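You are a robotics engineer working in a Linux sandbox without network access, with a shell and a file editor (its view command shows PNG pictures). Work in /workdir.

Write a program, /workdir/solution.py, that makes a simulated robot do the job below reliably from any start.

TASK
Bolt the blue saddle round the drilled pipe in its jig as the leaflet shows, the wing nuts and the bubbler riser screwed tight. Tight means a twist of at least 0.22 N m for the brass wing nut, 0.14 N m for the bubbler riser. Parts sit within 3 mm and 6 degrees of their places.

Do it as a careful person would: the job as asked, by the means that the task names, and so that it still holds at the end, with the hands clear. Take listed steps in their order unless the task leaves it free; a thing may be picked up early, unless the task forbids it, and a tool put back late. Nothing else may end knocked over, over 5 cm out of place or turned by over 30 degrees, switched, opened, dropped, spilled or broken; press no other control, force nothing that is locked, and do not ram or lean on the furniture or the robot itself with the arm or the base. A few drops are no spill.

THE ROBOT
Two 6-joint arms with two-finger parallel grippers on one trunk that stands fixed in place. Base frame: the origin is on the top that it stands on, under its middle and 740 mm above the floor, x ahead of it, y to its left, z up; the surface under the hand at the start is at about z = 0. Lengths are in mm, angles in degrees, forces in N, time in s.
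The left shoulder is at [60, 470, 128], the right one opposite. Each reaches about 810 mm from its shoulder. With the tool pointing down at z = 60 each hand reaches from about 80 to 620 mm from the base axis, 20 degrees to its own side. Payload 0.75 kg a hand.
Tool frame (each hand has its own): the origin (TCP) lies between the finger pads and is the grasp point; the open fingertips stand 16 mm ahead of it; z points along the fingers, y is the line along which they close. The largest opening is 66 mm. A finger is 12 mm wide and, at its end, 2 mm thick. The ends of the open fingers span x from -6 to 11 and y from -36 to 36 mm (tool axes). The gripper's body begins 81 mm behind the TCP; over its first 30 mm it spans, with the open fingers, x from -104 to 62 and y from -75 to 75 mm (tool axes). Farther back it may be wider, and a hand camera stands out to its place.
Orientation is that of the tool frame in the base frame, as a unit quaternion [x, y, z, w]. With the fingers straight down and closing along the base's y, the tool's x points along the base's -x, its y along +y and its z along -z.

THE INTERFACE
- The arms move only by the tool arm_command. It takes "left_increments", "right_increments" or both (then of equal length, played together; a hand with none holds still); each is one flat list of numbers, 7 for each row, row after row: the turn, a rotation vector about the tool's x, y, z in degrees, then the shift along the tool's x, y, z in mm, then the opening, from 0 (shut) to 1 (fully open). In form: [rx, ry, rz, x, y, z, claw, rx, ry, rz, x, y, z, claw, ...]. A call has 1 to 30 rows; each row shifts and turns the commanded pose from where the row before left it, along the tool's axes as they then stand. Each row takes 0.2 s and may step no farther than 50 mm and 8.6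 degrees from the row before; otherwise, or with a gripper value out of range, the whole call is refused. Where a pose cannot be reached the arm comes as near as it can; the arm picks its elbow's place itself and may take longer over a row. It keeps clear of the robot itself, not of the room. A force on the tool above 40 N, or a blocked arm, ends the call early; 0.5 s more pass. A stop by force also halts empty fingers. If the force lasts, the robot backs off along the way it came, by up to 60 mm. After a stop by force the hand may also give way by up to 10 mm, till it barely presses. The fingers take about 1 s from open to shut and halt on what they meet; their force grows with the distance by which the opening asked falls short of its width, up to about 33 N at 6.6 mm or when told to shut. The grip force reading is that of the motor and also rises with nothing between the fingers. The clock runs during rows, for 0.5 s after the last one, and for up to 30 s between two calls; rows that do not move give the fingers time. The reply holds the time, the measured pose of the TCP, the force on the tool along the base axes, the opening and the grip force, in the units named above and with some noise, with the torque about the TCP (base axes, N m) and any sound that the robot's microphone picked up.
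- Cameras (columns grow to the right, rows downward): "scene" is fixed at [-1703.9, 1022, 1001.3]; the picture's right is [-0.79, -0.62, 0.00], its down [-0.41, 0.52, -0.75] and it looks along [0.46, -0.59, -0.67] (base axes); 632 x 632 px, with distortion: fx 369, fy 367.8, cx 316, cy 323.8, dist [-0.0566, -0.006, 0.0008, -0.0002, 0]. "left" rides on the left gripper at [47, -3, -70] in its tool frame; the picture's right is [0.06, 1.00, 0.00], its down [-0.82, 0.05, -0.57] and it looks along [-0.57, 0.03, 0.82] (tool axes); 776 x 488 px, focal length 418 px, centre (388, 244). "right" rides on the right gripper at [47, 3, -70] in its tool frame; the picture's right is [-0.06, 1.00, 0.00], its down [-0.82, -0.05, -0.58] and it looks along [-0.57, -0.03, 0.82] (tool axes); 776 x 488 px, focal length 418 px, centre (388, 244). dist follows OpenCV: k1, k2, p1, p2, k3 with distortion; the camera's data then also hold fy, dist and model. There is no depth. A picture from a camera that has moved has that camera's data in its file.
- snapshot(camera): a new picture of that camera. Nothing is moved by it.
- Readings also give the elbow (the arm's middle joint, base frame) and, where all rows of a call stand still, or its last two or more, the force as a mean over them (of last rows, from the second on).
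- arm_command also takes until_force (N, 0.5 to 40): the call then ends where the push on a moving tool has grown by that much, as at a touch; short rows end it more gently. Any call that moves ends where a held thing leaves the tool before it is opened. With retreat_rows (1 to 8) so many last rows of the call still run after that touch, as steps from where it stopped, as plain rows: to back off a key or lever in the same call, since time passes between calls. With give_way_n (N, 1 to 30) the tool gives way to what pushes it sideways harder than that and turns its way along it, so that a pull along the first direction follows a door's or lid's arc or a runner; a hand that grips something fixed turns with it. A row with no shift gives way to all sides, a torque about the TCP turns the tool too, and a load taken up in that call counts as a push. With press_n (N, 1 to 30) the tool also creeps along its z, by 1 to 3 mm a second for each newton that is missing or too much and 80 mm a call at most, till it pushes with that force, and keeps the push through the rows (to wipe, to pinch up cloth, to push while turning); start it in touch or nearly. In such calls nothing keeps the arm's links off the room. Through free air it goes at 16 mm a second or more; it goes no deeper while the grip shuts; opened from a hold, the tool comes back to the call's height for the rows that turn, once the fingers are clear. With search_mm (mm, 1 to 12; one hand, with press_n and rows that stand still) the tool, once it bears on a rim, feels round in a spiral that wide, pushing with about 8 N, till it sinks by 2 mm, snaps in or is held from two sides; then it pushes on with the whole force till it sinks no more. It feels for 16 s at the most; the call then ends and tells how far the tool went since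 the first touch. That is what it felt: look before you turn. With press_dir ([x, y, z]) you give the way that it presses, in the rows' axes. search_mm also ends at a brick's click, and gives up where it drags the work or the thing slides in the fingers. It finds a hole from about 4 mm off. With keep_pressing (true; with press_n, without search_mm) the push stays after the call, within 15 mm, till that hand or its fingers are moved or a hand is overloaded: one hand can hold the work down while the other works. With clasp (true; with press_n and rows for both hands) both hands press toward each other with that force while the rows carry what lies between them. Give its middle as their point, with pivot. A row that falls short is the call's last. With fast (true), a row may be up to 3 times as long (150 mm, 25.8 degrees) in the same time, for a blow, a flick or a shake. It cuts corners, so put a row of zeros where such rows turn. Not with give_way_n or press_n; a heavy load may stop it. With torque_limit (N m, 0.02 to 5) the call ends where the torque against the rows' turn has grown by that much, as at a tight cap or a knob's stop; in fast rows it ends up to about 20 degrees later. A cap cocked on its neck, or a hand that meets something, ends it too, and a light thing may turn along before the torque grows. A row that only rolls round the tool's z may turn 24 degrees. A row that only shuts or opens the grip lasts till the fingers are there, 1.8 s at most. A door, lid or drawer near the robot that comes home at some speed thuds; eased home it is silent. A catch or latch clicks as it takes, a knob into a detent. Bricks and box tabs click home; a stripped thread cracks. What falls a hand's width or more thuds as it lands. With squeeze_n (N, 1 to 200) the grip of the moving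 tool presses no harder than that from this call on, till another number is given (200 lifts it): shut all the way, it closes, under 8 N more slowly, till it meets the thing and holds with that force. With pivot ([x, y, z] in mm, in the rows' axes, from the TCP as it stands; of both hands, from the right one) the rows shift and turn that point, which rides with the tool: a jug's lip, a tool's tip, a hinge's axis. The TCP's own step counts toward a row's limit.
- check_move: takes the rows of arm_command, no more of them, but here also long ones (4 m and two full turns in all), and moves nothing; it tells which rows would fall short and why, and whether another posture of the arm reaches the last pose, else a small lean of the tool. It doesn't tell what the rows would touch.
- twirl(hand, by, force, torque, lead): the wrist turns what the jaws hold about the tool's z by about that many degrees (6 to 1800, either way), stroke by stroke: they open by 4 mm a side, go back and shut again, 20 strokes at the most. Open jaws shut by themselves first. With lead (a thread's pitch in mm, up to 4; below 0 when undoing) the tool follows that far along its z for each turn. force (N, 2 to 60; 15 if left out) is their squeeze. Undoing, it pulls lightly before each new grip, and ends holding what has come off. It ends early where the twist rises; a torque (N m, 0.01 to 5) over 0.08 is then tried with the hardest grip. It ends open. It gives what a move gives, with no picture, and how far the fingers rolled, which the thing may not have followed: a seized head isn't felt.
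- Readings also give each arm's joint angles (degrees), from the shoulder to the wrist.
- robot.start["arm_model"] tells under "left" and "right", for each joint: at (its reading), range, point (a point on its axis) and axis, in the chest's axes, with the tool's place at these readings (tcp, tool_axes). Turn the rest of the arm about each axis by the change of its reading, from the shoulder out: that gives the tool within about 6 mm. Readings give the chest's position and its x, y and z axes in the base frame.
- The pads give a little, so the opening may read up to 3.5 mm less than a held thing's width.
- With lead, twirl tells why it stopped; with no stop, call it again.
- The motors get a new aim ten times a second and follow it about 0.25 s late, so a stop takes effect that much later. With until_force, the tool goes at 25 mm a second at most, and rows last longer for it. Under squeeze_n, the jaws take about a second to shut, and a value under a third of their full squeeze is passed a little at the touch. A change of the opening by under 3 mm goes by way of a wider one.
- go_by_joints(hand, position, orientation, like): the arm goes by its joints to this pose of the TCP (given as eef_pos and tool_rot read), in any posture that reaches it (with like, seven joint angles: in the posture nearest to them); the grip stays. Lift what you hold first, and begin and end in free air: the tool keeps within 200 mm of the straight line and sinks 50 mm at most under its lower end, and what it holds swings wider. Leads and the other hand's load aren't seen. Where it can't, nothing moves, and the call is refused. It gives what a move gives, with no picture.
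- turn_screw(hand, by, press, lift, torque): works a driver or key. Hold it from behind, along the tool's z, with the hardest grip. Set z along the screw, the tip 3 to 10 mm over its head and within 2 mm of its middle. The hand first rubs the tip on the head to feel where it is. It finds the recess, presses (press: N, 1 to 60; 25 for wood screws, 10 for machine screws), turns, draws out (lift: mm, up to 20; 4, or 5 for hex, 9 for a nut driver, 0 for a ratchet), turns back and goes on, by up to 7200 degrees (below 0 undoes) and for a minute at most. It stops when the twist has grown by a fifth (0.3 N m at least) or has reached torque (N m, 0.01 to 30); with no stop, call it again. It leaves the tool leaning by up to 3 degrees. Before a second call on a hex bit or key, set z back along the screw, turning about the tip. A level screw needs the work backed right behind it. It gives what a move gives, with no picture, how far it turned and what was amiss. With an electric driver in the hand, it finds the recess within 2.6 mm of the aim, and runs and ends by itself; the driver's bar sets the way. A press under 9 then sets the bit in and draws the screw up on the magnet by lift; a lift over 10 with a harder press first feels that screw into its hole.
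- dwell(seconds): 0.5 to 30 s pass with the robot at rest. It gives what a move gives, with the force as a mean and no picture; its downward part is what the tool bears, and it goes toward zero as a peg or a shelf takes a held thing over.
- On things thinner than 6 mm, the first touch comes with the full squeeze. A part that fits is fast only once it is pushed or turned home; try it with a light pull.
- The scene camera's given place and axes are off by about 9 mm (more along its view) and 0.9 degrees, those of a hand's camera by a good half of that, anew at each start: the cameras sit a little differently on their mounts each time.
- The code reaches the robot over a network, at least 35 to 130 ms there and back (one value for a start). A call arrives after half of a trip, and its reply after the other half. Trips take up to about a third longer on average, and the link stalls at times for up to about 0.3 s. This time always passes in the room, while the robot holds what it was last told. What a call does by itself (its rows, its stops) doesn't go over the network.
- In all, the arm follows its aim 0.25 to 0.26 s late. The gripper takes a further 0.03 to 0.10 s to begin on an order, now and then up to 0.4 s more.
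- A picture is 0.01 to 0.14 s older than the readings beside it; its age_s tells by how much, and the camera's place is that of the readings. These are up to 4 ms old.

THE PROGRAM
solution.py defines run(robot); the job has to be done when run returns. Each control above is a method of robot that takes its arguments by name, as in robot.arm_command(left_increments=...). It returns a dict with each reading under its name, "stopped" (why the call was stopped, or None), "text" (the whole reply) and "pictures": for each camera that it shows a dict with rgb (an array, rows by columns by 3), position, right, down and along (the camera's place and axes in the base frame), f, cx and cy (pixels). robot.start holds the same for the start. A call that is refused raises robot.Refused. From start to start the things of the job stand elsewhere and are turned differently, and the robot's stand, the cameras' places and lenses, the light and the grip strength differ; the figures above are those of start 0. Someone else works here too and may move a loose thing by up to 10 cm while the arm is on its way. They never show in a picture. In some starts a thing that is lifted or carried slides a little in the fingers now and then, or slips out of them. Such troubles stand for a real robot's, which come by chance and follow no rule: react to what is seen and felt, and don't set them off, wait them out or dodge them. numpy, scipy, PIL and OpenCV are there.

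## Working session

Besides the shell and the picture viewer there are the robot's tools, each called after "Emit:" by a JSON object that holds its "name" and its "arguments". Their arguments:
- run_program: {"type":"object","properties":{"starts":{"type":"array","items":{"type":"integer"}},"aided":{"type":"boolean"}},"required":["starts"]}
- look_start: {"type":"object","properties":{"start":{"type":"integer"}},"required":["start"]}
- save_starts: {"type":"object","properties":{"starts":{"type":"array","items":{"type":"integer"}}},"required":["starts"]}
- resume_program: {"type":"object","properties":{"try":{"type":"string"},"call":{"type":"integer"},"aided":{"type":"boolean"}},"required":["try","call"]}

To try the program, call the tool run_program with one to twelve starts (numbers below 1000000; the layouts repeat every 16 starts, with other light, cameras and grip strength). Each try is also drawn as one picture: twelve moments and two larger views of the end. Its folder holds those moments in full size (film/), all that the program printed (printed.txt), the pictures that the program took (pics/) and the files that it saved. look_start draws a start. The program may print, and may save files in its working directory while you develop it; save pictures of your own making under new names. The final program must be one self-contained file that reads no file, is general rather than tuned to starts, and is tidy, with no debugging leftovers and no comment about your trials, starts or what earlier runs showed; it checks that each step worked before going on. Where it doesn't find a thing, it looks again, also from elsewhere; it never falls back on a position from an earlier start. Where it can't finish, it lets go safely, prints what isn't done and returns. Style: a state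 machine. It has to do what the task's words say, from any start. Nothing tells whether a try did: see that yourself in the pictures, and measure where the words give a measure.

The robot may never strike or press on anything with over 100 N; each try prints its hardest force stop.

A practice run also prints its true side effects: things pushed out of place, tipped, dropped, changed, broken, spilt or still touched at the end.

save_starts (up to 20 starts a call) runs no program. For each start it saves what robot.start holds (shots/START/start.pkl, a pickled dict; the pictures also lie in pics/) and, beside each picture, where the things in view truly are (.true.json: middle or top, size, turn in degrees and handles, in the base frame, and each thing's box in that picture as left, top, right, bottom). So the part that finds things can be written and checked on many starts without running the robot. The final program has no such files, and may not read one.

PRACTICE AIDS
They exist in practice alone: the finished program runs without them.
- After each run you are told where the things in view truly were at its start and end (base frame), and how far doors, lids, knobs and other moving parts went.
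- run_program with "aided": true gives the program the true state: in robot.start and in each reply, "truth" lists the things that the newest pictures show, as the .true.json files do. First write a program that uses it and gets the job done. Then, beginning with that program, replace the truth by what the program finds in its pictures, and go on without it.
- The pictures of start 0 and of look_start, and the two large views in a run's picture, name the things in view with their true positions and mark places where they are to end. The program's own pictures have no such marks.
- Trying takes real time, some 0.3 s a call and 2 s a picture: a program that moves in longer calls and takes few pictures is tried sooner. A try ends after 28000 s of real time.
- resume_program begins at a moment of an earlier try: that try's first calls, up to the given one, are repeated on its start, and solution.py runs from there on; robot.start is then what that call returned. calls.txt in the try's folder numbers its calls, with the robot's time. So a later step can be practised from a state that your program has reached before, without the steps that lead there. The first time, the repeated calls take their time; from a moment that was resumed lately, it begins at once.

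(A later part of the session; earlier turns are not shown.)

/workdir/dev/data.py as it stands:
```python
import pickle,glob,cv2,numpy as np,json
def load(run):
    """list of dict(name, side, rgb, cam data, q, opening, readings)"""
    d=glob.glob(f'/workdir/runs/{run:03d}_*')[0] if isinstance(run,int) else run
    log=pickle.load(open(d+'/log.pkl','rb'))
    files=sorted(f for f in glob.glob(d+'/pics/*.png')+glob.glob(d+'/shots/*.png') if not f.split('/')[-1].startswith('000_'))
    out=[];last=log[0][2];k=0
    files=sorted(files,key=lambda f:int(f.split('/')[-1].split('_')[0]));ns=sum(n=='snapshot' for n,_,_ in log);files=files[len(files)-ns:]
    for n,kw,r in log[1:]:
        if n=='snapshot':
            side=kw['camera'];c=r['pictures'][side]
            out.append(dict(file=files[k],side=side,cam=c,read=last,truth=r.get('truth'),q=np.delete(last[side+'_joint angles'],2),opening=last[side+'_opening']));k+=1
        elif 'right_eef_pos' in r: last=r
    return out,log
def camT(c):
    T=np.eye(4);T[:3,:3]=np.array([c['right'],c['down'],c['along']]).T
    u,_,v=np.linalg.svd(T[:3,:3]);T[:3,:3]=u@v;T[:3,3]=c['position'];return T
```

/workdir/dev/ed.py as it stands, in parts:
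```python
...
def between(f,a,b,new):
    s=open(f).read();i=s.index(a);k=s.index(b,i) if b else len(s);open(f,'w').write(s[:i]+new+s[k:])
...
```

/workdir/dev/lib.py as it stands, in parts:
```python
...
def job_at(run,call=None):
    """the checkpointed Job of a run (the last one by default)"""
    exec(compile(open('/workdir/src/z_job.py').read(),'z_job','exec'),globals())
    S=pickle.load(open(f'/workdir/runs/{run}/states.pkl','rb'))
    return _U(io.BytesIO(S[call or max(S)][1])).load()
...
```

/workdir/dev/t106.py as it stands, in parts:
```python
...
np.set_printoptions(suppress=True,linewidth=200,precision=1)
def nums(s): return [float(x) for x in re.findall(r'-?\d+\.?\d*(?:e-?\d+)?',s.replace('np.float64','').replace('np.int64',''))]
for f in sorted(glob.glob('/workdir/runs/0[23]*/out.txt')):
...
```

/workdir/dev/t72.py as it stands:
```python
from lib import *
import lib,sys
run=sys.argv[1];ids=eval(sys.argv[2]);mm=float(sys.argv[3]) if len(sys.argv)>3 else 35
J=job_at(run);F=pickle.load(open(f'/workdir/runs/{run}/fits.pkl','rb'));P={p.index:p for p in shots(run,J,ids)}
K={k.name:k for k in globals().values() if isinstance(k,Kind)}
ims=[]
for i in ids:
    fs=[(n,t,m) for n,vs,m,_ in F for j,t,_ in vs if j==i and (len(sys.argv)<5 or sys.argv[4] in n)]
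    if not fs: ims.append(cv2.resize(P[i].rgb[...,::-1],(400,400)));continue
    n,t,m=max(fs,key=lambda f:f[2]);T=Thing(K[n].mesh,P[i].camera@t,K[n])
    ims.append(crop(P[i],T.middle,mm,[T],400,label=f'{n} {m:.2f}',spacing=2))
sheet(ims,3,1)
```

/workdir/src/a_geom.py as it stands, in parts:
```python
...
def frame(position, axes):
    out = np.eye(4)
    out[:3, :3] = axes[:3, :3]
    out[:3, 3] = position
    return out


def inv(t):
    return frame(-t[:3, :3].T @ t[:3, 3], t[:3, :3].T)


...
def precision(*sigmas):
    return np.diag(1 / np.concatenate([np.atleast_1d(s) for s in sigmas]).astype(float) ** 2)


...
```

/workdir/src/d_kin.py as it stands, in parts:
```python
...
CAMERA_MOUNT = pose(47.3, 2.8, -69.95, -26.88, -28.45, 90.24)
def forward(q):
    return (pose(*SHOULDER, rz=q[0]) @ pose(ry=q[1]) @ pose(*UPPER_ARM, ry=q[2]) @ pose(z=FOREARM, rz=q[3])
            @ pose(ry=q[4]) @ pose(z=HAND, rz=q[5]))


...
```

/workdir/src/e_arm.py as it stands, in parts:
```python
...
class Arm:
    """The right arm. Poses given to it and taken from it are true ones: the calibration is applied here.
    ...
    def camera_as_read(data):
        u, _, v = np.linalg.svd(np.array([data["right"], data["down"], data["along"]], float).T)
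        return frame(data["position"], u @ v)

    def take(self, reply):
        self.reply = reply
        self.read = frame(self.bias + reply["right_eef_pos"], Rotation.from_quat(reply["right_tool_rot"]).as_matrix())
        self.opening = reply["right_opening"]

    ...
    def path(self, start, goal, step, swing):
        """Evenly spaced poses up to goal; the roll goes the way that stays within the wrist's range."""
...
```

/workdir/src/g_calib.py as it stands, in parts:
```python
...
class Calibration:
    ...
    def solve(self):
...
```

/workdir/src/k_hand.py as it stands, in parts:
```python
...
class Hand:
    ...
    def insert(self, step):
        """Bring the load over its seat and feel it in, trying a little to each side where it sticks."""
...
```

```bash
cd /workdir/dev; cat > t112.py <<'E'
from lib import *
import lib,sys,glob
for run in sys.argv[1:]:
    V,L=load('/workdir/runs/'+run)
    B=np.array([forward(np.delete(r['right_joint angles'],2))[:3,3]-r['right_eef_pos'] for n,kw,r in L if 'right_eef_pos' in r])
    T=[frame(v['read']['right_eef_pos'],Rotation.from_quat(v['read']['right_tool_rot']).as_matrix()) for v in V]
    G=np.array([(Arm.camera_as_read(v['cam'])@inv(CAMERA_MOUNT))[:3,3]-t[:3,3] for v,t in zip(V,T)])
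    def ls(k):
        A=np.concatenate([np.c_[np.eye(3),t[:3,:3]] for t in T[:k]]);y=G[:k].ravel()
        x=np.linalg.solve(A.T@A+np.diag([.01,.01,.01,.01,.01,.01]),A.T@y);return x,(y-A@x).std()
    b=B[:15].mean(0);m=np.mean([t[:3,:3].T@(g-b) for t,g in zip(T[:13],G[:13])],0)
    print(run,'FK',B.mean(0),B.std(0),'LS all',*ls(999),'| 13:',ls(13)[0],'| FK15',b,m)
E
python3 t112.py 033_start47 033_start44 033_start50 033_start51 033_start55 033_start61 033_start68 031_start45 031_start48 $(cd ../runs; ls -d *start16 *start31 2>/dev/null) | cut -c1-230
```

```text
033_start47 FK [ 0.32  0.28 -0.36] [0.24 0.27 0.3 ] LS all [-1.07 -0.01 -0.76  2.09  0.03  1.43] 0.2531918413874588 | 13: [-1.03  0.21  0.98  2.12  0.1   3.15] | FK15 [ 0.31  0.09 -0.16] [2.3  0.83 1.99]
033_start44 FK [ 0.23  0.31 -0.26] [0.24 0.23 0.25] LS all [-0.9   0.38 -0.64 -0.1  -0.05  0.1 ] 0.3184455766707913 | 13: [-0.87  0.52  1.38 -0.29  0.1   2.09] | FK15 [ 0.34  0.15 -0.21] [-0.25  0.82  0.5 ]
033_start50 FK [ 0.25  0.29 -0.37] [0.25 0.24 0.3 ] LS all [-0.44 -0.67 -0.72 -0.04  0.02 -0.07] 0.2433174490726629 | 13: [-0.33 -0.46  1.12 -0.07  0.04  1.81] | FK15 [ 0.25  0.15 -0.18] [0.35 0.25 0.5 ]
033_start51 FK [ 0.26  0.26 -0.37] [0.25 0.27 0.29] LS all [ 0.86  0.68 -0.73 -0.08  0.    0.01] 0.2672502680269646 | 13: [ 0.82  0.86  1.88 -0.1   0.1   2.47] | FK15 [ 0.29  0.11 -0.3 ] [-0.55 -0.04  0.31]
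033_start55 FK [ 0.26  0.29 -0.28] [0.26 0.25 0.26] LS all [ 0.92 -0.86 -0.74 -0.11  0.01  0.22] 0.28652692612119135 | 13: [ 0.91 -0.73  1.18 -0.21 -0.01  2.09] | FK15 [ 0.41  0.13 -0.34] [ 0.18 -0.41  0.59]
033_start61 FK [ 0.35  0.23 -0.27] [0.22 0.23 0.26] LS all [-0.54  0.78 -0.56 -0.06 -0.09  0.14] 0.22593498486286853 | 13: [-0.51  0.9   1.1  -0.11 -0.08  1.86] | FK15 [ 0.36  0.07 -0.26] [-0.38  0.53  0.49]
033_start68 FK [ 0.3   0.25 -0.34] [0.25 0.27 0.29] LS all [-1.14  0.28 -0.86 -0.09 -0.04 -0.03] 0.2307524544044516 | 13: [-1.07  0.35  0.9  -0.24  0.12  1.59] | FK15 [ 0.37  0.05 -0.16] [-0.13  0.93  0.51]
031_start45 FK [ 0.32  0.23 -0.27] [0.22 0.23 0.25] LS all [-0.02  1.23 -0.75 -0.06  0.03  0.09] 0.2634222821400201 | 13: [-0.14  1.42  1.06 -0.16 -0.09  1.85] | FK15 [ 0.22  0.18 -0.31] [-0.74  0.32  0.48]
031_start48 FK [ 0.27  0.3  -0.37] [0.25 0.24 0.29] LS all [-0.77 -0.37 -0.55 -0.12  0.02  0.03] 0.28283903656930776 | 13: [-0.77 -0.13  2.73 -0.26  0.04  3.33] | FK15 [ 0.36  0.09 -0.17] [0.08 0.62 0.42]
025_start31 FK [ 0.28  0.34 -0.34] [0.23 0.26 0.27] LS all [ 0.33 -1.1  -0.9  -0.09 -0.06 -0.04] 0.18496575550154243 | 13: [ 0.42 -1.06  0.48 -0.14  0.02  1.37] | FK15 [ 0.3   0.08 -0.12] [ 0.44 -0.23  0.78]
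026_start16 FK [ 0.26  0.25 -0.31] [0.27 0.29 0.33] LS all [ 0.4   0.92 -0.64 -1.81 -0.1   2.38] 0.22091761880319072 | 13: [ 0.38  0.96  0.11 -1.9  -0.08  3.06] | FK15 [ 0.2   0.05 -0.15] [-2.41 -0.01  2.81]
```

```bash
cd /workdir/dev; cat > t113.py <<'E'
from lib import *
import lib,sys,glob
X=[]
for f in sorted(glob.glob('/workdir/runs/03*/states.pkl')+glob.glob('/workdir/runs/028*/states.pkl')):
    run=f.split('/')[-2]
    try: J=job_at(run)
    except Exception as e: continue
    C=J.hand.calibration;X.append(np.r_[C.x[5:8],C.x[11:14],np.sqrt(np.diag(C.covariance))[[7,11]],J.hand.arm.bias]);print(run,X[-1])
print(np.mean(X,0),np.std(X,0))
E
python3 t113.py; grep -n "q_read\|bias\|camera_as_read" ../src/*.py *.py | grep -v "^t[0-9]*\.py\|^s[0-9]" | cut -c1-150
```

```text
028_start32 [ 0.23 -3.58 -3.06  0.9  -0.    0.39  0.12  0.26  0.43 -0.77 -0.21]
028_start34 [-1.64 -2.13 -0.89  1.57  0.06  0.4   0.09  0.21 -0.09 -0.48 -0.58]
028_start36 [  1.68  -0.71 -10.09  -0.44  -0.15   0.21   0.15   0.3   -0.46   0.55  -0.63]
028_start46 [-1.13 -1.14 -7.84 -0.04 -0.2   0.48  0.1   0.24  0.31 -0.72 -0.88]
028_start57 [-2.68 -2.69  0.45  0.38 -0.03  0.26  0.13  0.25 -0.54  0.48 -0.54]
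028_start69 [ 2.55  0.17  2.18 -0.   -0.19  0.2   0.16  0.29 -0.54 -0.03 -0.37]
030_start35 [-1.47 -3.48  5.53 -1.21  0.05  0.52  0.08  0.2  -0.01  1.03 -0.43]
030_start38 [ 0.35 -0.09 12.79  1.   -0.61  0.17  0.11  0.27  0.88  0.14 -0.61]
030_start39 [-3.86 -1.15 -2.6  -0.33 -0.12  0.16  0.09  0.18  0.32  0.78 -0.51]
030_start43 [ 3.59  2.89  1.79 -0.21 -0.01  0.47  0.09  0.23 -0.7  -0.41 -0.35]
030_start49 [-4.8   4.11 -0.22 -0.13  0.06 -0.04  0.12  0.26  0.35  1.06 -0.49]
030_start58 [-1.01  1.18 -0.76  0.37  0.07  0.19  0.24  0.34  0.71 -0.64 -0.67]
031_start45 [-1.1  -5.62  4.17  1.52  0.14 -0.1   0.15  0.27 -0.07  1.32 -0.8 ]
031_start48 [ 0.85 -3.24 -8.09  0.55  0.05  0.26  0.08  0.2  -0.49 -0.29 -0.32]
031_start52 [ 4.7  -2.3  -1.49  0.57 -0.34  0.3   0.12  0.25 -0.82 -0.89 -0.85]
031_start54 [-0.42  5.75 -4.56  0.13 -0.69  0.25  0.18  0.31 -0.82 -0.39 -0.85]
031_start56 [  4.34  -3.2  -10.19   1.08  -0.18  -0.61   0.11   0.24   0.33   0.95  -0.68]
031_start85 [  6.43   3.46 -10.32   0.17  -0.28   0.24   0.12   0.24   0.85   0.37  -0.62]
033_start44 [ 2.04  0.78 -1.81  0.44 -0.21  0.56  0.16  0.26 -0.97  0.32 -0.95]
033_start47 [ 1.9   8.74  4.45  0.72  0.09  0.14  0.12  0.26 -2.94 -0.23 -2.19]
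033_start50 [ 3.48 -1.52 -6.98  1.83 -0.02  0.41  0.11  0.23 -0.5  -0.78 -0.79]
033_start51 [-2.28  1.04  4.97 -0.9   0.01  0.69  0.1   0.23  1.25  0.81 -0.56]
033_start55 [ 0.66  3.43 -6.7  -0.17 -0.03  0.02  0.14  0.24  1.1  -0.75 -0.73]
033_start61 [ 6.6  -2.98 -2.2   1.67  0.39 -0.29  0.16  0.27 -0.4   0.64 -0.88]
033_start68 [-0.7  -0.76 -1.52  1.04 -0.38  0.32  0.09  0.19 -1.18  0.27 -0.72]
[ 0.73 -0.12 -1.72  0.42 -0.1   0.22  0.12  0.25 -0.16  0.09 -0.69] [2.93 3.29 5.56 0.77 0.23 0.27 0.03 0.04 0.87 0.67 0.36]
../src/e_arm.py:45:        camera = self.camera_as_read(robot.start["pictures"]["right"])
../src/e_arm.py:46:        self.bias = (camera @ inv(CAMERA_MOUNT))[:3, 3] - robot.start["right_eef_pos"]
../src/e_arm.py:52:    def camera_as_read(data):
../src/e_arm.py:58:        self.read = frame(self.bias + reply["right_eef_pos"], Rotation.from_quat(reply["right_tool_rot"]).as_matrix())
../src/e_arm.py:76:        self.read = self.camera_as_read(data) @ inv(CAMERA_MOUNT)
../src/e_arm.py:81:        picture.q_read = joints_for(self.camera_as_read(data) @ inv(CAMERA_MOUNT))
../src/e_arm.py:88:        picture.tool = self.base @ forward(picture.q_read + self.offsets)
../src/e_arm.py:257:                hand="right", position=(self.command[:3, 3] - self.bias).tolist(), like=self.reply["right_joint angles"],
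../src/g_calib.py:40:    def jig_in_camera(self, x, q_read):
../src/g_calib.py:42:        return inv(base @ forward(q_read + offsets) @ mount) @ pose(*x[14:16], rz=x[16])
../src/g_calib.py:57:        expected = self.jig_in_camera(self.x, picture.q_read)
../src/g_calib.py:58:        jacobian = slopes(lambda x: gap(self.jig_in_camera(x, picture.q_read), expected), self.x)[1]
../src/g_calib.py:76:        self.sightings.append((picture.q_read, nudged(expected, unpulled), known))
../src/g_calib.py:84:            for q_read, seen, known in self.sightings:
../src/g_calib.py:85:                miss, jacobian = slopes(lambda x: gap(self.jig_in_camera(x, q_read), seen), self.x)
ba.py:18:            data[k].append((gi,p.q_read,nudged(e,f.x),np.linalg.inv(np.linalg.inv(own+.3*I)+Calibration.READING_NOISE)))
cov.py:3:p=Picture(dict(rgb=np.zeros((488,776,3),np.uint8),f=418,cx=388,cy=244));p.q_read=np.zeros(6);p.opening=66;A.register(p,25)
e2.py:7:        expected = self.jig_in_camera(self.x, picture.q_read)
e2.py:8:        jacobian = slopes(lambda x: gap(self.jig_in_camera(x, picture.q_read), expected), self.x)[1]
mock.py:14:        return dict(time_s=round(s.t,1),right_eef_pos=s.at[:3,3]-A.bias,right_tool_rot=Rotation.from_matrix(s.at[:3,:3]).as_quat(),right_op
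mock.py:28:        s.at=frame(position+A.bias,Rotation.from_quat(orientation).as_matrix());return s.reply()
x1.py:4:        r=robot.go_by_joints(hand='right',position=[float(v) for v in T[:3,3]-A.bias],orientation=[float(v) for v in Rotation.from_matrix(T[:3
x2.py:4:        r=robot.go_by_joints(hand='right',position=[float(v) for v in T[:3,3]-A.bias],orientation=[float(v) for v in Rotation.from_matrix(T[:3
```

```bash
cd /workdir/dev; cat mock.py; cat > /tmp/e1.py <<'E'
from ed import *
between(E,'''        camera = self.camera_as_read(robot.start["pictures"]["right"])''','''        self.take(robot.start)''','''        self.skew, self.skew_weight = np.array([0, 0, -0.7, 0, 0, 0]), precision(4, 4, 0.1, 6, 6, 6)
''')
E
sed -n 1,30p ed.py
```

```text
"""mock.py run call: the state machine on a perfect robot with perfect sight, to catch slips of the pen"""
exec(open("/workdir/dev/lib.py").read())
import time
RUN=sys.argv[1];J=job_at(RUN,int(sys.argv[2]));H=J.hand;A=H.arm

N=Job.__new__(Job);Hand0=Hand;Hand=lambda r:H;Job.__init__(N,None);Hand=Hand0
N.overview=shots(RUN,J,range(13));J=N
for t in H.things:
    if t.kind: t.kind=t.kind
class R:
    Refused=KeyError
    def __init__(s): s.t=0;s.at=A.command.copy();s.open=66;s.calls=0;s.pics=0
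    def reply(s,stopped=None,tz=0):
        return dict(time_s=round(s.t,1),right_eef_pos=s.at[:3,3]-A.bias,right_tool_rot=Rotation.from_matrix(s.at[:3,:3]).as_quat(),right_opening=s.open,stopped=stopped,text='',
            right_wrist_force=[0,0,0],right_wrist_torque=[0,0,tz],right_finger_force=0,**{'right_joint angles':[0]*7})
    def arm_command(s,right_increments,**k):
        rows=np.reshape(right_increments,(-1,7));assert 0<len(rows)<=30;s.calls+=1
        m=3 if k.get('fast') else 1
        if J.step and J.step.part and J.step.twist and J.step.height<.5 and 'torque_limit' in k: rows=rows[:1]
        for r in rows:
            assert norm(r[:3])<=8.6*m and norm(r[3:6])<=50*m
            s.at=s.at@pose(*r[3:6],*r[:3]);s.t+=.2;s.open=66*r[6] or 24
            q=joints_for(s.at);assert (q>JOINT_LOW-.1).all() and (q<JOINT_HIGH+.1).all(),q
        s.t+=.6
        low=J.step and J.step.part and J.step.twist and J.step.height<.5
        return s.reply('torque' if low and 'torque_limit' in k else None,1)
    def go_by_joints(s,hand,position,orientation,like):
        s.at=frame(position+A.bias,Rotation.from_quat(orientation).as_matrix());return s.reply()
    def snapshot(s,camera):
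        c=s.at@CAMERA_MOUNT;s.pics+=1
        return dict(pictures=dict(right=dict(rgb=np.zeros((488,776,3),np.uint8),f=418,cx=388,cy=244,position=c[:3,3],right=c[:3,0],down=c[:3,1],along=c[:3,2])))
H.tried=[];Arm.allows=lambda *a:True;time.sleep=lambda s:0
A.robot=H.robot=J.robot=R();A.lead=lambda q,w:np.zeros(6)
def refine(p,t,*a,**k):
    r=Thing(t.mesh,t.pose,t.kind,.8);r.support=r.last=np.float64(.8);return r
Calibration.see_jig=lambda *a,**k:True
rolls=[None,5,0,None,None,None,0,0,0,0]
def roll_by_print(*a): return rolls.pop(0)
t0=time.time();J.run(J.choose);print(A.robot.calls,A.robot.pics,time.time()-t0)
def sub(f,a,b):
    s=open(f).read();assert s.count(a)==1,(f,a,s.count(a));open(f,'w').write(s.replace(a,b))
def between(f,a,b,new):
    s=open(f).read();i=s.index(a);k=s.index(b,i) if b else len(s);open(f,'w').write(s[:i]+new+s[k:])
A,B,C,E,F,G,H,I,J,K,Z=['/workdir/src/'+n+'.py' for n in 'a_geom b_mesh c_view e_arm f_models g_calib h_kinds i_find j_room k_hand z_job'.split()]
```

```bash
cd /workdir/dev; cat ../src/a_geom.py | sed -n 1,125p
```

```text
import heapq
import re
import time
from contextlib import suppress
from functools import cache, cached_property
from itertools import product

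import cv2
import numpy as np
from scipy.spatial import ConvexHull
from scipy.spatial.transform import Rotation


# ---------------------------------------------------------------- geometry (mm, degrees)

def turn(vector):
    return cv2.Rodrigues(np.radians(np.asarray(vector, float)))[0]


def turn_of(matrix):
    return Rotation.from_matrix(matrix[:3, :3]).as_rotvec(degrees=True)


def pose(x=0.0, y=0.0, z=0.0, rx=0.0, ry=0.0, rz=0.0):
    """A shift with a turn given as a rotation vector."""
    out = np.eye(4)
    out[:3, :3] = turn([rx, ry, rz])
    out[:3, 3] = x, y, z
    return out


def frame(position, axes):
    out = np.eye(4)
    out[:3, :3] = axes[:3, :3]
    out[:3, 3] = position
    return out


def inv(t):
    return frame(-t[:3, :3].T @ t[:3, 3], t[:3, :3].T)


def apply(t, points):
    return np.asarray(points, float) @ t[:3, :3].T + t[:3, 3]


def six(t):
    return np.r_[t[:3, 3], turn_of(t)]


def nudged(t, step):
    """t shifted and turned about its own origin, along the axes of its parent."""
    return frame(t[:3, 3] + step[:3], turn(step[3:6]) @ t[:3, :3])


def gap(a, b):
    """The step with which nudged() takes b to a."""
    return np.r_[a[:3, 3] - b[:3, 3], turn_of(a[:3, :3] @ b[:3, :3].T)]


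def yaw_of(t):
    return np.degrees(np.arctan2(t[1, 0] - t[0, 1], t[0, 0] + t[1, 1]))


def lean_of(t):
    return np.degrees(np.arccos(np.clip(t[2, 2], -1, 1)))


def wrap(angle, period=360.0):
    return (angle + period / 2) % period - period / 2


def norm(v):
    return np.linalg.norm(v, axis=-1)


def unit(v):
    return v / np.maximum(norm(v), 1e-9)[..., None]


def swing_to(a, b):
    """The least turn, as a rotation vector, that takes direction a to direction b."""
    axis = np.cross(a, b)
    return np.degrees(np.arctan2(norm(axis), np.dot(a, b))) * (unit(axis) if norm(axis) > 1e-9 else np.array([1.0, 0, 0]))


def grid(*axes):
    return np.stack(np.meshgrid(*axes, indexing="ij"), -1).reshape(-1, len(axes))


def about(span, step):
    """Evenly spaced numbers from -span to span."""
    return step * np.arange(-int(span / step), int(span / step) + 1)


def precision(*sigmas):
    return np.diag(1 / np.concatenate([np.atleast_1d(s) for s in sigmas]).astype(float) ** 2)


def slopes(function, x, step=1e-3):
    """A function's value and its Jacobian."""
    value = function(x)
    return value, np.stack([(function(x + d) - value) / step for d in step * np.eye(len(x))], -1)


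def angle_between(a, b):
    return np.degrees(np.arccos(np.clip((unit(a) * unit(b)).sum(-1), -1, 1)))


def steps_to(start, end, step):
    """Evenly spaced numbers after start, up to end."""
    return np.linspace(start, end, 2 + int(abs(end - start) / step))[1:]


def cheapest(options, *costs):
    """The option with the least sum of costs, and that sum. Later costs are worked out only where they can matter."""
    heap = [(0.0, i, 0) for i in range(len(options))]
    while heap:
        total, i, stage = heapq.heappop(heap)
        if stage == len(costs):
            return options[i], total
        total += costs[stage](options[i])
        if np.isfinite(total):
            heapq.heappush(heap, (total, i, stage + 1))
    return None, np.inf
```

```bash
cd /workdir; grep -n "" runs/033_start68/out.txt | grep -E ">>|TROUBLE|grip |hint|found|rest " | sed 's/np.float64//g; s/np.int64//g; s/array//g; s/  */ /g' | cut -c1-150 | sed -n 1,125p
```

```text
1:>> park_left None 0.0
2:>> survey None 0.0
5: found pipe [(([ 419.4 , -180.77, 24.18, 1.58, 1.55, 88.64]), (0.81))]
6: found saddle outlet [(([ 504.18, -521.14, -0.14, -0.04, 0.25, 174.7 ]), (0.74))]
7: found lower saddle half [(([ 151.11, -138.83, -0.79, 0.03, 0.21, 151.22]), (0.82))]
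8: found washer board [(([353.73, 113.23, -0.91, 0.6 , 0.47, -87.31]), (0.82))]
9: found bubbler riser [(([ 354.91, -498.67, 0. , -0.01, -0.01, -3.73]), (0.69))]
10: found grommet [(([163.09, 101.89, -0.4 , 0.06, 0.01, -1.64]), (0.79))]
11: found wing nut [(([ 205.19, -241.69, -0.71, -0.04, -0. , 164.19]), (0.77)), (([ 185.64, -474.68, -0.05, -0.02, -0.08, 136.53]), (0.77))]
12: found bolt [(([ 353.1 , -445.47, -0.78, -0.02, -0.01, 11.69]), (0.75))]
13: found washer [(([353.36, 113.2 , 14.84, 0.06, -0.01, 0.82]), (0.69)), (([298.6 , 110.61, 15.06, 0.05, 0.03, 0.81]), (0.66))]
14: found bolt [(([375.14, 17.24, -0.84, -0.05, 0. , 3.66]), (0.56))]
15:>> choose None 72.2
17:>> fetch bolt 72.2
18: grip bolt 0.6 (([ 0., 0., 24.]), ([2.5, 0. , 9. ]), ((60), (-12), (0), (0)))
24:>> fit bolt 108.9
32:>> check bolt 131.7
34:>> choose bolt 131.7
36:>> fetch bolt 131.7
37: grip bolt 0.8 (([ 0., 0., 24.]), ([2.5, 0. , 9. ]), ((270), (-12), (0), (0)))
43:>> fit bolt 143.8
71:>> check bolt 222.4
74:TROUBLE the bolt sits badly
75:>> recover bolt 230.4
76:>> choose bolt 236.3
78:>> review bolt 236.3
79:>> check bolt 236.3
82:>> choose bolt 244.5
84:>> fetch bolt 244.5
85: grip bolt inf None
86: grip bolt 43.6 (([0. , 0. , 2.6]), ([ 2.5, 0. , 12. ]), ((40.57697086197987), (-120.0), (0.0), (0.0)))
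91:TROUBLE the bolt is not in the hand
92:>> recover bolt 290.5
93:>> choose bolt 293.9
95:>> review bolt 293.9
96:>> check bolt 293.9
98:>> choose bolt 293.9
100:>> fetch bolt 293.9
101:>> find bolt 293.9
102: hint bolt [ 259.4 -182.28 52.27 -143.15 -68.37 -7.96] 158 0.58 0.79
103: found bolt [(([ 259.64, -180.69, 46.91, -147.66, -70.75, -10.87]), 162, (0.53))]
104: hint bolt [ 256.58 -197.37 51.65 6.87 162.62 13.34] 161 0.44 0.88
105: found bolt [(([ 259.64, -180.69, 46.91, -147.66, -70.75, -10.87]), 162, (0.53)), (([ 259.12, -180.87, 46.83, -143.98, -68.17, -20.94]), 156, (0.5
106: hint bolt [ 259.6 -182.28 52.01 -143. -70.87 -8.48] 159 0.55 0.74
107: found bolt []
108: hint bolt [519.14 87.33 6.99 -61.31 72.05 17.3 ] 94 0.42 0.62
109: found bolt []
110: hint bolt [ 164.24 -635.84 7.84 3.22 101.63 -48.02] 97 0.34 0.37
111: found bolt []
112: hint bolt [ 268.03 -198.4 62.49 1.54 -144.53 2.04] 145 0.39 0.68
113: found bolt [(([ 258.96, -180.8 , 47.72, -146.57, -66.43, -20.04]), 157, (0.52))]
114:>> fetch bolt 462.2
115: grip bolt inf None
116: grip bolt 41.6 (([ 0., 0., 20.]), ([ 2.5, 0. , 12.5]), ((152.61432910112777), (-126.0), (0.0), (0.0)))
122:>> set_down bolt 505.0
123: rest [ 404.29 -394.15 10.39 17.12 -107.03 52.15] 102.80147659590432
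126:>> choose bolt 518.6
128:>> fetch bolt 518.6
129:>> find bolt 518.6
130: hint bolt [ 404.19 -393.29 6.58 101.38 72.97 -109.86] 96 0.58 0.77
131: found bolt [(([ 404.18, -393.25, 6.13, 99.5 , 76.06, -111.83]), 96, (0.59))]
132: hint bolt [ 403.93 -319.5 71.35 -145.13 4.01 2.94] 145 0.49 0.7
133: found bolt [(([ 404.18, -393.25, 6.13, 99.5 , 76.06, -111.83]), 96, (0.59))]
134: hint bolt [ 405.1 -304.91 53.37 -143.88 0.42 -1.41] 144 0.45 0.7
135: found bolt [(([ 404.18, -393.25, 6.13, 99.5 , 76.06, -111.83]), 96, (0.59))]
136:>> fetch bolt 573.6
137: grip bolt inf None
138: grip bolt 37.2 (([ 0., 0., 20.]), ([ 2.5, 0. , 14. ]), ((-151.64504959965427), (108.0), (0.0), (0.0)))
145:>> set_down bolt 605.0
146: rest [ 409.24 -405.44 7.44 -117.69 -29.67 103.92] 96.8021809349699
149:>> choose bolt 615.2
151:>> fetch bolt 615.2
152:>> find bolt 615.2
153: hint bolt [ 409.07 -400.72 5.84 -120.75 -31.56 109.13] 97 0.63 0.78
154: found bolt [(([ 409.14, -400.83, 6.09, -116.99, -35.57, 106.8 ]), 96, (0.61))]
155: hint bolt [ 407.32 -316.79 66.46 -144.21 2.44 -0.39] 144 0.44 0.69
156: found bolt [(([ 409.14, -400.83, 6.09, -116.99, -35.57, 106.8 ]), 96, (0.61))]
157:>> fetch bolt 652.4
158: grip bolt inf None
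159: grip bolt 36.2 (([ 0., 0., 20.]), ([ 2.5, 0. , 14. ]), ((-149.81209031469646), (102.0), (0.0), (0.0)))
165:>> set_down bolt 675.6
166: rest [ 409.27 -405.26 7.04 -116.61 -30.69 104.74] 96.00589914806777
168:>> choose bolt 686.5
170:>> fetch bolt 686.5
171:>> find bolt 686.5
172: hint bolt [ 409.06 -405.33 6.29 -115.95 -31.01 105.41] 95 0.63 0.78
173: found bolt [(([ 408.87, -405.4 , 6.82, -117.43, -30.39, 104.47]), 97, (0.61))]
174: hint bolt [ 417.69 -309.68 49.13 -103.94 -67.59 3.25] 124 0.5 0.63
175: found bolt [(([ 408.87, -405.4 , 6.82, -117.43, -30.39, 104.47]), 97, (0.61)), (([ 406.28, -263.01, 28.88, 148.26, 35.48, 1.82]), 152, (0.75))]
176:>> fetch bolt 724.5
177: grip bolt inf None
178: grip bolt inf None
179:TROUBLE the bolt can't be gripped where it lies
180:>> recover bolt 724.5
181:>> choose bolt 738.6
183:>> fetch bolt 738.6
184:>> find bolt 738.6
185: hint bolt [ 408.66 -404.74 7.43 -118.73 -30.64 103.81] 98 0.74 0.85
186: found bolt [(([ 408.95, -405.49, 6.82, -116.81, -31.24, 104.22]), 96, (0.62))]
187:>> fetch bolt 767.0
188: grip bolt 23.4 (([ 0., 0., 20.]), ([ 2.5, 0. , 15.5]), ((30.36052607421155), (-54.0), (0.0), (0.0)))
194:>> fit bolt 790.0
201:>> check bolt 825.1
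204:>> choose bolt 825.1
206:>> fetch lower saddle half 825.1
207: grip lower saddle half 0.8 (([0. , 0. , 3.5]), ([ 2.5, 0. , 14. ]), ((-90), (0), (0), (0)))
209:TROUBLE the lower saddle half is not where it was
210:>> recover lower saddle half 834.2
211:>> choose lower saddle half 837.0
213:>> fetch lower saddle half 837.0
214:>> find lower saddle half 837.0
215: hint lower saddle half [ 56.37 -157.66 0.97 0.09 1.25 148.77] 1 0.67 0.88
216: found lower saddle half [(([ 55.96, -157.38, -0.15, 0.42, -0.17, 148.58]), 0, (0.77))]
217:>> fetch lower saddle half 860.8
218: grip lower saddle half 0.4 (([0. , 0. , 3.5]), ([ 2.5, 0. , 14. ]), ((-90), (0), (0), (0)))
224:>> fit lower saddle half 874.3
234:>> check lower saddle half 895.4
238:>> choose lower saddle half 895.4
240:>> fetch pipe 895.4
241: grip pipe 3.4 (([0., 0., 0.]), ([ 2.5, 0. , 11.5]), ((0), (12), (0), (0)))
247:>> fit pipe 910.5
255:>> check pipe 931.4
259:>> choose pipe 931.4
261:>> true_pipe grommet 931.4
264:>> choose grommet 935.7
```

```bash
cd /workdir; sed -n '36,101p' runs/033_start68/out.txt | sed 's/np.float64//g; s/np.int64//g; s/array//g; s/  */ /g' | cut -c1-200
```

```text
>> fetch bolt 131.7
 grip bolt 0.8 (([ 0., 0., 24.]), ([2.5, 0. , 9. ]), ((270), (-12), (0), (0)))
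 pick 16 True 0.76 0.8 [ 0.11 -0.02 0.07 0.03 0.09 1.23]
 pick 2 True 0.68 0.65 [ 0.03 0.38 0.72 -0.21 -0.05 -0.71]
 settled [ 0.05 -0.6 -0.37 -0.21 0.12 -0.16]
 shut 6.5 33.4 [ 0.42 -0.3 -0.09 -0.05 0.15 -0.16]
 load 0.69 6.5 [-0.16 0.03 0.11 0. -0.71 0.51]
>> fit bolt 143.8
 load 0.69 6.5 [-0.1 0.05 0.32 -0.09 -0.08 -0.08]
 load 0.59 6.5 [-0.14 -0.12 0.01 0.12 -0.28 -0.65]
 gate 5 (0, 0) 0 jig 0.6465438407036984 [ 0.63 0.45 6.55 0.18 0.09 -0.55]
 at [-0.08 -0.34 1.87 -0.3 0.57 -0.55] [-0.6, -0.3, 1.0]
 at [-0.17 -0.1 -0.3 -0.58 0.74 -0.59] [-1.0, -0.9, 4.1]
 slid? 0.39 0.5 [ -8.54 -0.08 -4.06 0.52 -22.46 1.49]
 load 0.5 6.5 [ -8.54 -0.08 -4.06 0.52 -22.46 1.49]
 load 0.55 6.5 [-0.29 0.04 0.3 -0.09 -0.86 0.39]
 gate 5 (0, 0) 0 jig 0.5931279170594619 [ 0.99 0.67 8.01 0.12 0.12 -0.11]
 at [ 2.06 1.49 7.06 -0.2 0.4 -0.07] [-0.6, -1.7, 11.9]
 at [ 5.91 3.75 3.05 -0.27 0.25 -0.08] [1.9, -0.1, 12.6]
 slid? 0.29 0.66 [14.75 0.11 0.35 -0.74 38.25 -1.06]
 load 0.66 6.5 [14.75 0.11 0.35 -0.74 38.25 -1.06]
 gate 5 (0.8, 0) 0 jig 0.6308632215073633 [ 1.46 0.48 6.87 0.37 -0.01 -0.25]
 at [ 0.53 0.21 4.06 0.08 0.4 -0.51] [-4.2, -2.2, 5.2]
 at [ 0.08 -0.12 -0.29 -0.73 0.55 -0.33] [-2.9, -1.9, 7.1]
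 slid? 0.35 0.51 [-11.71 -0.17 -4.83 0.5 -35.27 -0.51]
 load 0.51 6.5 [-11.71 -0.17 -4.83 0.5 -35.27 -0.51]
 slid? 0.34 0.61 [ 8.45 0.3 -4.44 -0.18 5.75 0.74]
 load 0.61 6.5 [ 8.45 0.3 -4.44 -0.18 5.75 0.74]
 gate 5 (-0.8, 0) 0 jig 0.6652198968329629 [-0. 2.78 8.22 0.09 0.11 0.4 ]
 at [-0.33 6.58 3.08 -0.23 0.45 0.81] [-4.2, -0.9, 15.8]
 at [ 0. 7.35 2. -0.63 0.52 0.89] [-4.9, -4.6, 16.9]
 at [ 0.02 7.3 1.95 -0.79 0.52 0.89] [-6.5, -9.4, 21.9]
 at [-0.02 7.24 1.97 -1.2 0.75 0.87] [-7.8, -11.2, 28.0]
 slid? 0.27 0.38 [ 5.52 0.09 6.52 -0.41 -5.87 -0.03]
 load 0.38 5.9 [ 5.52 0.09 6.52 -0.41 -5.87 -0.03]
>> check bolt 222.4
 seated bolt 0.32 0.32 [ 0.12 0.77 -0.03 1.04 0.04 -1.48] [-39.89 0.77 34.97 0.07 -1.63 179.39] [([340.0, -190.0, 51.0], 31.0, 0, [35.0, 66.0]), ([260.0, -172.0, 34.0], -99.0, 163, [17.0, 50.0])]
 seated bolt 0.43 0.43 [ -0.35 -4.47 25.4 -86.61 -146.12 -52.86] [ -40.3 -4.47 60.4 -125.36 73.7 3.14] [([340.0, -190.0, 51.0], 31.0, 0, [35.0, 66.0]), ([260.0, -172.0, 34.0], -99.0, 163, [17.0, 50.0]
TROUBLE the bolt sits badly
>> recover bolt 230.4
>> choose bolt 236.3
== choose bolt @ call 165 shot 41
>> review bolt 236.3
>> check bolt 236.3
 seated bolt 0.45 0.45 [-0.63 0.12 -0.01 0.56 0.98 0.44] [39.03 -0.41 34.96 0.55 1.28 3.44] [([340.0, -190.0, 51.0], 31.0, 0, [35.0, 66.0]), ([260.0, -172.0, 34.0], -99.0, 163, [17.0, 50.0])]
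 seated bolt 0.61 0.61 [ 0.08 0.31 -0.47 0.24 0.06 -0.63] [39.74 -0.21 34.49 0.22 0.36 2.37] [([340.0, -190.0, 51.0], 31.0, 0, [35.0, 66.0]), ([260.0, -172.0, 34.0], -99.0, 163, [17.0, 50.0])]
>> choose bolt 244.5
== choose bolt @ call 172 shot 44
>> fetch bolt 244.5
 grip bolt inf None
 grip bolt 43.6 (([0. , 0. , 2.6]), ([ 2.5, 0. , 12. ]), ((40.57697086197987), (-120.0), (0.0), (0.0)))
 pick 16 True 0.4 0.43 [-1.72 4.5 -0.18 -0.63 -0.69 4.15]
 pick 2 True 0.39 0.41 [-0.87 -0.32 -1.48 4.69 -3.27 2.16]
 settled [-0.31 -0.38 -0.93 -0.14 -0.25 0.01]
 shut 0.1 25.6 [-0.6 -1.28 -1.52 -0.37 -0.15 -0.03]
TROUBLE the bolt is not in the hand
>> recover bolt 290.5
>> choose bolt 293.9
== choose bolt @ call 188 shot 46
>> review bolt 293.9
>> check bolt 293.9
 seated bolt 0.6 0.6 [ 0.23 -0. -0.01 0.07 -0.62 -0.95] [39.97 -0.21 34.49 0.28 -0.26 1.42] [([340.0, -190.0, 51.0], 31.0, 0, [35.0, 66.0])]
>> choose bolt 293.9
== choose bolt @ call 189 shot 47
>> fetch bolt 293.9
>> find bolt 293.9
```

```bash
cd /workdir; cat src/i_find.py
```

```text
# ---------------------------------------------------------------- finding things in pictures

def hiders(picture, thing, others):
    """Those of the other things that may stand between the camera and this one."""
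    eye, sight = picture.camera[:3, 3], thing.middle - picture.camera[:3, 3]
    line = eye + np.linspace(0, 1, 30)[:, None] * sight
    return [other.body(picture) for other in others if other.distance(line).min() < thing.kind.size]


def shown(picture, points, thing, others):
    """Which points of a thing are in the picture and not behind other things."""
    seen = apply(picture.view, points)
    free = picture.shows(picture.project(seen)) & (seen[:, 2] > 20)
    free[free] = ~hidden(seen[free], hiders(picture, thing, others))
    return free


def best_views(pictures, thing, others, count):
    """The pictures that show most of a thing."""
    points = apply(thing.pose, thing.mesh.cloud[::max(1, len(thing.mesh.cloud) // 40)])
    shares = np.array([shown(picture, points, thing, others).mean() for picture in pictures])
    worth = (shares > 0.4) * shares ** 2 / [norm(picture.camera[:3, 3] - points.mean(0)) for picture in pictures]
    return [pictures[i] for i in np.argsort(worth)[::-1][:count] if worth[i] > 0]


def hue_share(pictures, thing, others=()):
    """The share of a thing's visible surface that has its hues."""
    shares = []
    for picture in pictures:
        mask = picture.silhouette([thing.body(picture)]) & ~picture.blind
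        pixels = np.argwhere(cv2.erode(mask.astype(np.uint8), np.ones((3, 3))))[:, ::-1]
        shares += [picture.likeness(thing.kind.hues.values(), pixels).mean()] if len(pixels) else []
    return float(np.mean(shares)) if shares else 0.0


def refine(pictures, thing, sigmas, others=(), reaches=(4, 2.5, 1.5, 1.0, 1.0), centre=None):
    """The thing fitted to the pictures. The sigmas tell how far it may be off along and about the axes of centre."""
    centre = pose(*thing.middle) if centre is None else centre
    screens = [(p, *body, False) for p in pictures for body in hiders(p, thing, others)]

    def placed(x):
        return centre @ pose(*x) @ inv(centre) @ thing.pose

    fit = Fit(lambda x: [(p, thing.mesh, p.view @ placed(x), True) for p in pictures] + screens,
              np.zeros(6), np.zeros(6), precision(sigmas), reaches, spacing=3.0 if thing.kind.small else 6.0)
    support = sum(fit.support[i] * fit.seen[i] for i in fit.seen) / (sum(fit.seen.values()) + 15)
    fitted = Thing(thing.mesh, placed(fit.x), thing.kind)
    fitted.support, fitted.share = support, hue_share(pictures, fitted)
    fitted.last = np.float64(fit.support.get(len(pictures) - 1, 0))
    fitted.merit = support * min(1.0, 0.3 + 1.5 * fitted.share)
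    return fitted


def identify(pictures, kind, point, span, attitudes, others=(), rise=0.0):
    """The likeliest pose of a thing within span of a point, or None. Its height is known but for rise."""
    views = best_views(pictures, Thing(kind.mesh, pose(*point) @ attitudes[0], kind), others, 3)
    if not views:
        return None
    scale = min(norm(apply(p.view, point + 10 * UP)) for p in views) / views[0].f
    spread = 4 if max(kind.size / 12, span / 8) > 2 * scale else 2
    shifts = grid(*[about(span, 0.8 * spread * scale)] * 2, about(rise, 2 * spread * scale))

    def slid(start):
        outlines = [Outline(p, kind.mesh, p.view @ start, spacing=max(3, kind.size / scale / 9)) for p in views]
        merit = sum(o.weights.sum() * o.sweep(o.picture.view @ start, shifts @ o.picture.camera[:3, :3], spread)
                    for o in outlines) / (sum(o.weights.sum() for o in outlines) + 5)
        return merit.max(), pose(*shifts[merit.argmax()]) @ start

    def best(starts, count):
        """Fit from the likeliest few that differ."""
        places = []
        for _, place in sorted(map(slid, starts), key=lambda entry: -entry[0]):
            if len(places) < count and not any(kind.alike(place, other) for other in places):
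                places.append(place)
        leans = [10 if rise else 0.5 if lean_of(place) < 1 else 5 for place in places]
        return [refine(views, Thing(kind.mesh, place, kind), (5, 5, 1.5 + rise / 4, lean, lean, 10), others)
                for place, lean in zip(places, leans)]

    def merit(thing):
        return thing.merit * (1.05 if lean_of(thing.pose) < 3 else 1)

    fallen = kind.topples and len(attitudes) > len(kind.upright)
    thing = max(best([pose(*point) @ attitude for attitude in attitudes], 5 if fallen or rise else 2), key=merit)
    if fallen and not rise and 0.35 < thing.merit < 0.75:
        spot = pose(*point[:2], apply(thing.pose, kind.mesh.points)[:, 2].min())
        tips = [pose(rx=rx, ry=ry) for angle in (12, 26) for rx, ry, _ in circle(angle, 0, 8)]
        thing = max(thing, *best([spot @ kind.grounded(tip @ thing.pose) for tip in tips], 2), key=merit)
    return thing


def turned_to_hole(pictures, pipe):
    """The pipe's pose, rolled so that its hole is where the pictures show it, or else at the side that they don't show."""
    axes = pose(*pipe.pose[:3, 3], rz=np.degrees(np.arctan2(pipe.pose[1, 0], pipe.pose[0, 0])))
    rolls, disc = about(180, 2), np.r_[circle(2, PIPE_RADIUS, 4), circle(4.2, PIPE_RADIUS - 0.5, 8)]
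    places = [axes @ pose(x, rx=roll) for x, roll in grid(about(6, 2), rolls)]
    spots = np.array([apply(place, disc) for place in places])
    total, views = np.zeros(len(places)), np.zeros(len(places))
    for picture in pictures:
        pixels = [picture.project(apply(picture.view, spots + x * axes[:3, 0])) for x in (0, -15, 15)]
        hole, left, right = (picture.look_up(picture.smooth[..., 1], p).mean(1) + 10 for p in pixels)
        facing = (unit(picture.camera[:3, 3] - spots[:, 0]) * [place[:3, 2] for place in places]).sum(1)
        weight = np.all([picture.shows(p).all(1) for p in pixels], 0) * np.maximum(facing - 0.25, 0)
        total, views = total + weight * (1 - hole / np.minimum(left, right)), views + weight
    darkness = total / (views + 0.1)
    best = darkness.argmax() if darkness.max() > 0.25 else (views - 1e-3 * np.array([lean_of(p) for p in places])).argmin()
    print('  hole', darkness.max().round(2), six(inv(axes) @ places[best]))  #dbg
    return places[best]


def roll_by_print(picture, axes):
    """How far the pipe is rolled about the x of some level axes, told by the red print along it; None if none shows."""
    angles, ends = about(110, 1), np.r_[-80:-46:0.5, 46:80:0.5]
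    normals = np.c_[0 * angles, -np.sin(np.radians(angles)), np.cos(np.radians(angles))] @ axes[:3, :3].T
    spots = axes[:3, 3] + PIPE_RADIUS * normals[:, None] + ends[:, None] * axes[:3, 0]
    pixels = picture.project(apply(picture.view, spots))
    bare = picture.shows(pixels) & ((unit(picture.camera[:3, 3] - spots) * normals[:, None]).sum(-1) > 0.2)
    chroma = picture.look_up(picture.chroma, pixels).astype(float)
    bare &= chroma[..., 0] > chroma[..., 1] - 0.1
    if bare.sum() < 500:
        return None
    ink = bare * np.clip(chroma.sum(-1) - np.median(chroma[bare].sum(-1)) - 0.04, 0, 0.3)
    ink = ink.sum(1) / (bare.sum(1) + 10)
    near = np.abs(angles - angles[np.convolve(ink, np.ones(19), "same").argmax()]) < 14
    print('  ink', ink[near].mean().round(3), ink[~near].mean().round(3), bare[near].sum(1).min())  #dbg
    if ink[near].mean() < 0.008 + 3 * ink[~near].mean() or bare[near].sum(1).min() < 30:
        return None
    middle = np.average(angles[near], weights=ink[near])
    return middle - np.sign(middle) * PRINT_ANGLE


def blobs(pictures, kind, known, area, count, levels=(0,)):
    """Points within area (x0, x1, y0, y1), at some levels, over which the pictures show a kind's hues."""
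    step = max(2.0, kind.radius / 10)
    xs, ys = np.arange(*area[:2], step), np.arange(*area[2:], step)
    points = grid(levels, xs, ys)[:, [1, 2, 0]]
    sums = np.zeros((len(kind.hues), 2, len(points)))
    for picture in pictures:
        taken = picture.silhouette([thing.body(picture) for thing in known], 3)
        for (total, views), (height, hue) in zip(sums, kind.hues.items()):
            seen = apply(picture.view, points + height * UP)
            pixels = picture.project(seen)
            free = np.flatnonzero(picture.shows(pixels) & (seen[:, 2] > 20) & ~picture.look_up(taken, pixels))
            weight = (300 / norm(seen[free])) ** 2
            total[free] += weight * picture.likeness([hue], pixels[free])
            views[free] += weight

    def share(layer, radius):
        total, views = ([cv2.GaussianBlur(level, (0, 0), radius / 2 / step) for level in a.reshape(-1, len(xs), len(ys))]
                        for a in layer)
        return np.ravel(total) / (np.ravel(views) + 0.25)

    merit = np.max([share(layer, kind.radius) - share(layer, 3 * kind.radius) for layer in sums], 0)
    for thing in known:
        if thing.mesh is LEAFLET:
            merit[thing.distance(points + UP) < 14] = 0
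    found = []
    while len(found) < count and merit.max() > 0.02:
        found.append(points[merit.argmax()])
        merit[norm((points - found[-1]) * [1, 1, 0.5]) < min(1.8 * kind.radius, 60)] = 0
    return found


def square(point, span):
    return point[0] - span, point[0] + span, point[1] - span, point[1] + span


def leads(pictures, kind, known, area, fallen):
    """Where and how a thing may lie, as arguments for identify: on the table or a board, or fallen onto the work."""
    boards = [thing for thing in known if thing.mesh in BOARDS and (fallen or thing.mesh is RACK and kind.small)]
    others = [thing for thing in known if thing not in boards]
    ridges = [apply(board.pose, (0, y, 0)) * [1, 1, 0] for board in boards if board.mesh is RACK for y in RIDGES]
    points = [point for point in ridges if kind is WASHERS and area[0] < point[0] < area[1] and area[2] < point[1] < area[3]
              and all(thing.distance(point + 17 * UP) > 5 for thing in others)]
    for point in points + blobs(pictures, kind, others, area, 14 if not fallen else 10 if kind.small else 4):
        attitudes = kind.upright
        if fallen:
            floor = max([BOARDS[board.mesh] for board in boards if board.distance(point + UP) < 0], default=0)
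            attitudes = attitudes + [pose(z=floor) @ attitude for attitude in kind.fallen + (attitudes if floor else [])]
        yield point, 9 if kind.size < 50 else 0.45 * kind.size, attitudes, others
    for jig in (board for board in boards if board.mesh is JIG and kind.small):
        x0, x1, y0, y1 = square(jig.pose[:2, 3], 120)
        shared = max(x0, area[0]), min(x1, area[1]), max(y0, area[2]), min(y1, area[3])
        doubles = [thing for thing in others if thing.kind and thing.kind.resembles(kind)]
        if min(np.diff(shared)[::2]) > 10:
            for point in blobs(pictures, kind, doubles, shared, 3, range(24, 96, 8)):
                yield point + min(kind.hues) * UP, 7, kind.tumbled, others, 12


def search(pictures, kind, known, area, count=1, fallen=False, least=0.45):
    """Up to count things of a kind in an area, the likeliest first."""
    found = []
    for lead in leads(pictures, kind, known, area, fallen):
        thing = identify(pictures, kind, *lead)
        if thing and not (kind.small and any(thing.pierces(board) for board in known if board.mesh in BOARDS)):
            found = sorted([*found, thing], key=lambda t: -t.merit)
        found = [t for i, t in enumerate(found) if all(norm(t.middle - u.middle) > kind.size for u in found[:i])][:count]
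        if len(found) == count and found[-1].merit > 0.7:
            break
    found = [thing for thing in found if thing.merit > least]
    for pipe in found if kind is PIPES else ():
        pipe.pose = turned_to_hole(pictures, pipe)
    return found


def mat_hue(pictures):
    """The hue of the bench's mat, which fills most of the pictures."""
    chroma = np.concatenate([picture.chroma[~picture.blind][::50] for picture in pictures], dtype=float)
    counts, xs, ys = np.histogram2d(*chroma.T, bins=about(0.8, 0.02))
    i, k = np.unravel_index(cv2.GaussianBlur(counts, (0, 0), 1.5).argmax(), counts.shape)
    return xs[i] + 0.01, ys[k] + 0.01, 0.07


def mat_share(pictures, points):
    """For each row of points, the share of the mat in what the pictures show there."""
    hue, total, views = mat_hue(pictures), 0, 1
    for picture in pictures:
        seen = apply(picture.view, points)
        pixels = picture.project(seen)
        free = picture.shows(pixels) & (seen[..., 2] > 20)
        total, views = total + (free * picture.likeness([hue], pixels)).sum(-1), views + free.sum(-1)
    return total / views


def spot_leaflet(pictures, near):
    """A leaflet that stands at the edge of the bench."""
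    shifts, best = grid(about(130, 3), about(260, 8), [0]), (0, pose(*near))
    face = grid([5], about(200, 40), [0, 40, 80]) @ [[1, 0, 0], [0, 1, 0], [0.58, 0, 1]]
    covered = np.exp(-8 * mat_share(pictures, face + [*near, 0] + shifts[:, None]))
    for yaw in about(7.5, 1.5):
        start = pose(*near, rz=yaw)
        merit = covered * sum(Outline(p, LEAFLET, p.view @ start, spacing=25, whole=True).sweep(
            p.view @ start, shifts @ p.camera[:3, :3], 4) for p in pictures)
        best = max(best, (merit.max(), pose(*shifts[merit.argmax()]) @ start), key=lambda entry: entry[0])
    return Thing(LEAFLET, best[1], merit=best[0])


def free_spot(pictures, things):
    """A patch of bare mat, in easy reach, on which a part can be set down."""
    spots = np.array([radial(azimuth, radius, 0)[:3, 3] for azimuth, radius in grid(range(-25, 90, 4), range(240, 480, 20))])
    room = np.min([thing.distance(spots + 4 * UP) for thing in things], 0)
    bare = mat_share(pictures, spots[:, None] + np.concatenate([circle(radius, 0, 12) for radius in (20, 45, 70)]))
    return spots[(np.minimum(room, 130) + 200 * bare - np.abs(norm(spots[:, :2] - SHOULDER[:2]) - 350) / 5).argmax()]
```

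```bash
cd /workdir/dev; python3 t72.py 033_start68 '[30,31,32,33,34,35]' 30 bolt; python3 - <<'E'
import sys;sys.path.insert(0,'/workdir/dev')
from data import *
V,L=load('/workdir/runs/033_start68')
for i in range(29,39): print(i,[(o['centre'],o['tilt'],o['yaw']) for o in V[i]['truth'] if 'bolt' in o['name']])
E
```

```text
29 [([357.0, -440.0, 45.0], 0, -18.0)]
30 [([261.0, -190.0, 84.0], 1, 90.0)]
31 [([261.0, -191.0, 61.0], 1, 90.0)]
32 [([260.0, -190.0, 51.0], 2, 88.0)]
33 [([257.0, -191.0, 58.0], 22, 93.0)]
34 [([257.0, -193.0, 60.0], 40, 97.0)]
35 [([261.0, -190.0, 51.0], 2, 90.0)]
36 [([340.0, -190.0, 51.0], 0, 31.0), ([260.0, -188.0, 53.0], 9, 97.0)]
37 [([340.0, -190.0, 51.0], 0, 31.0), ([260.0, -179.0, 49.0], 55, 90.0)]
38 [([340.0, -190.0, 51.0], 0, 31.0), ([260.0, -172.0, 34.0], 163, -99.0)]
```

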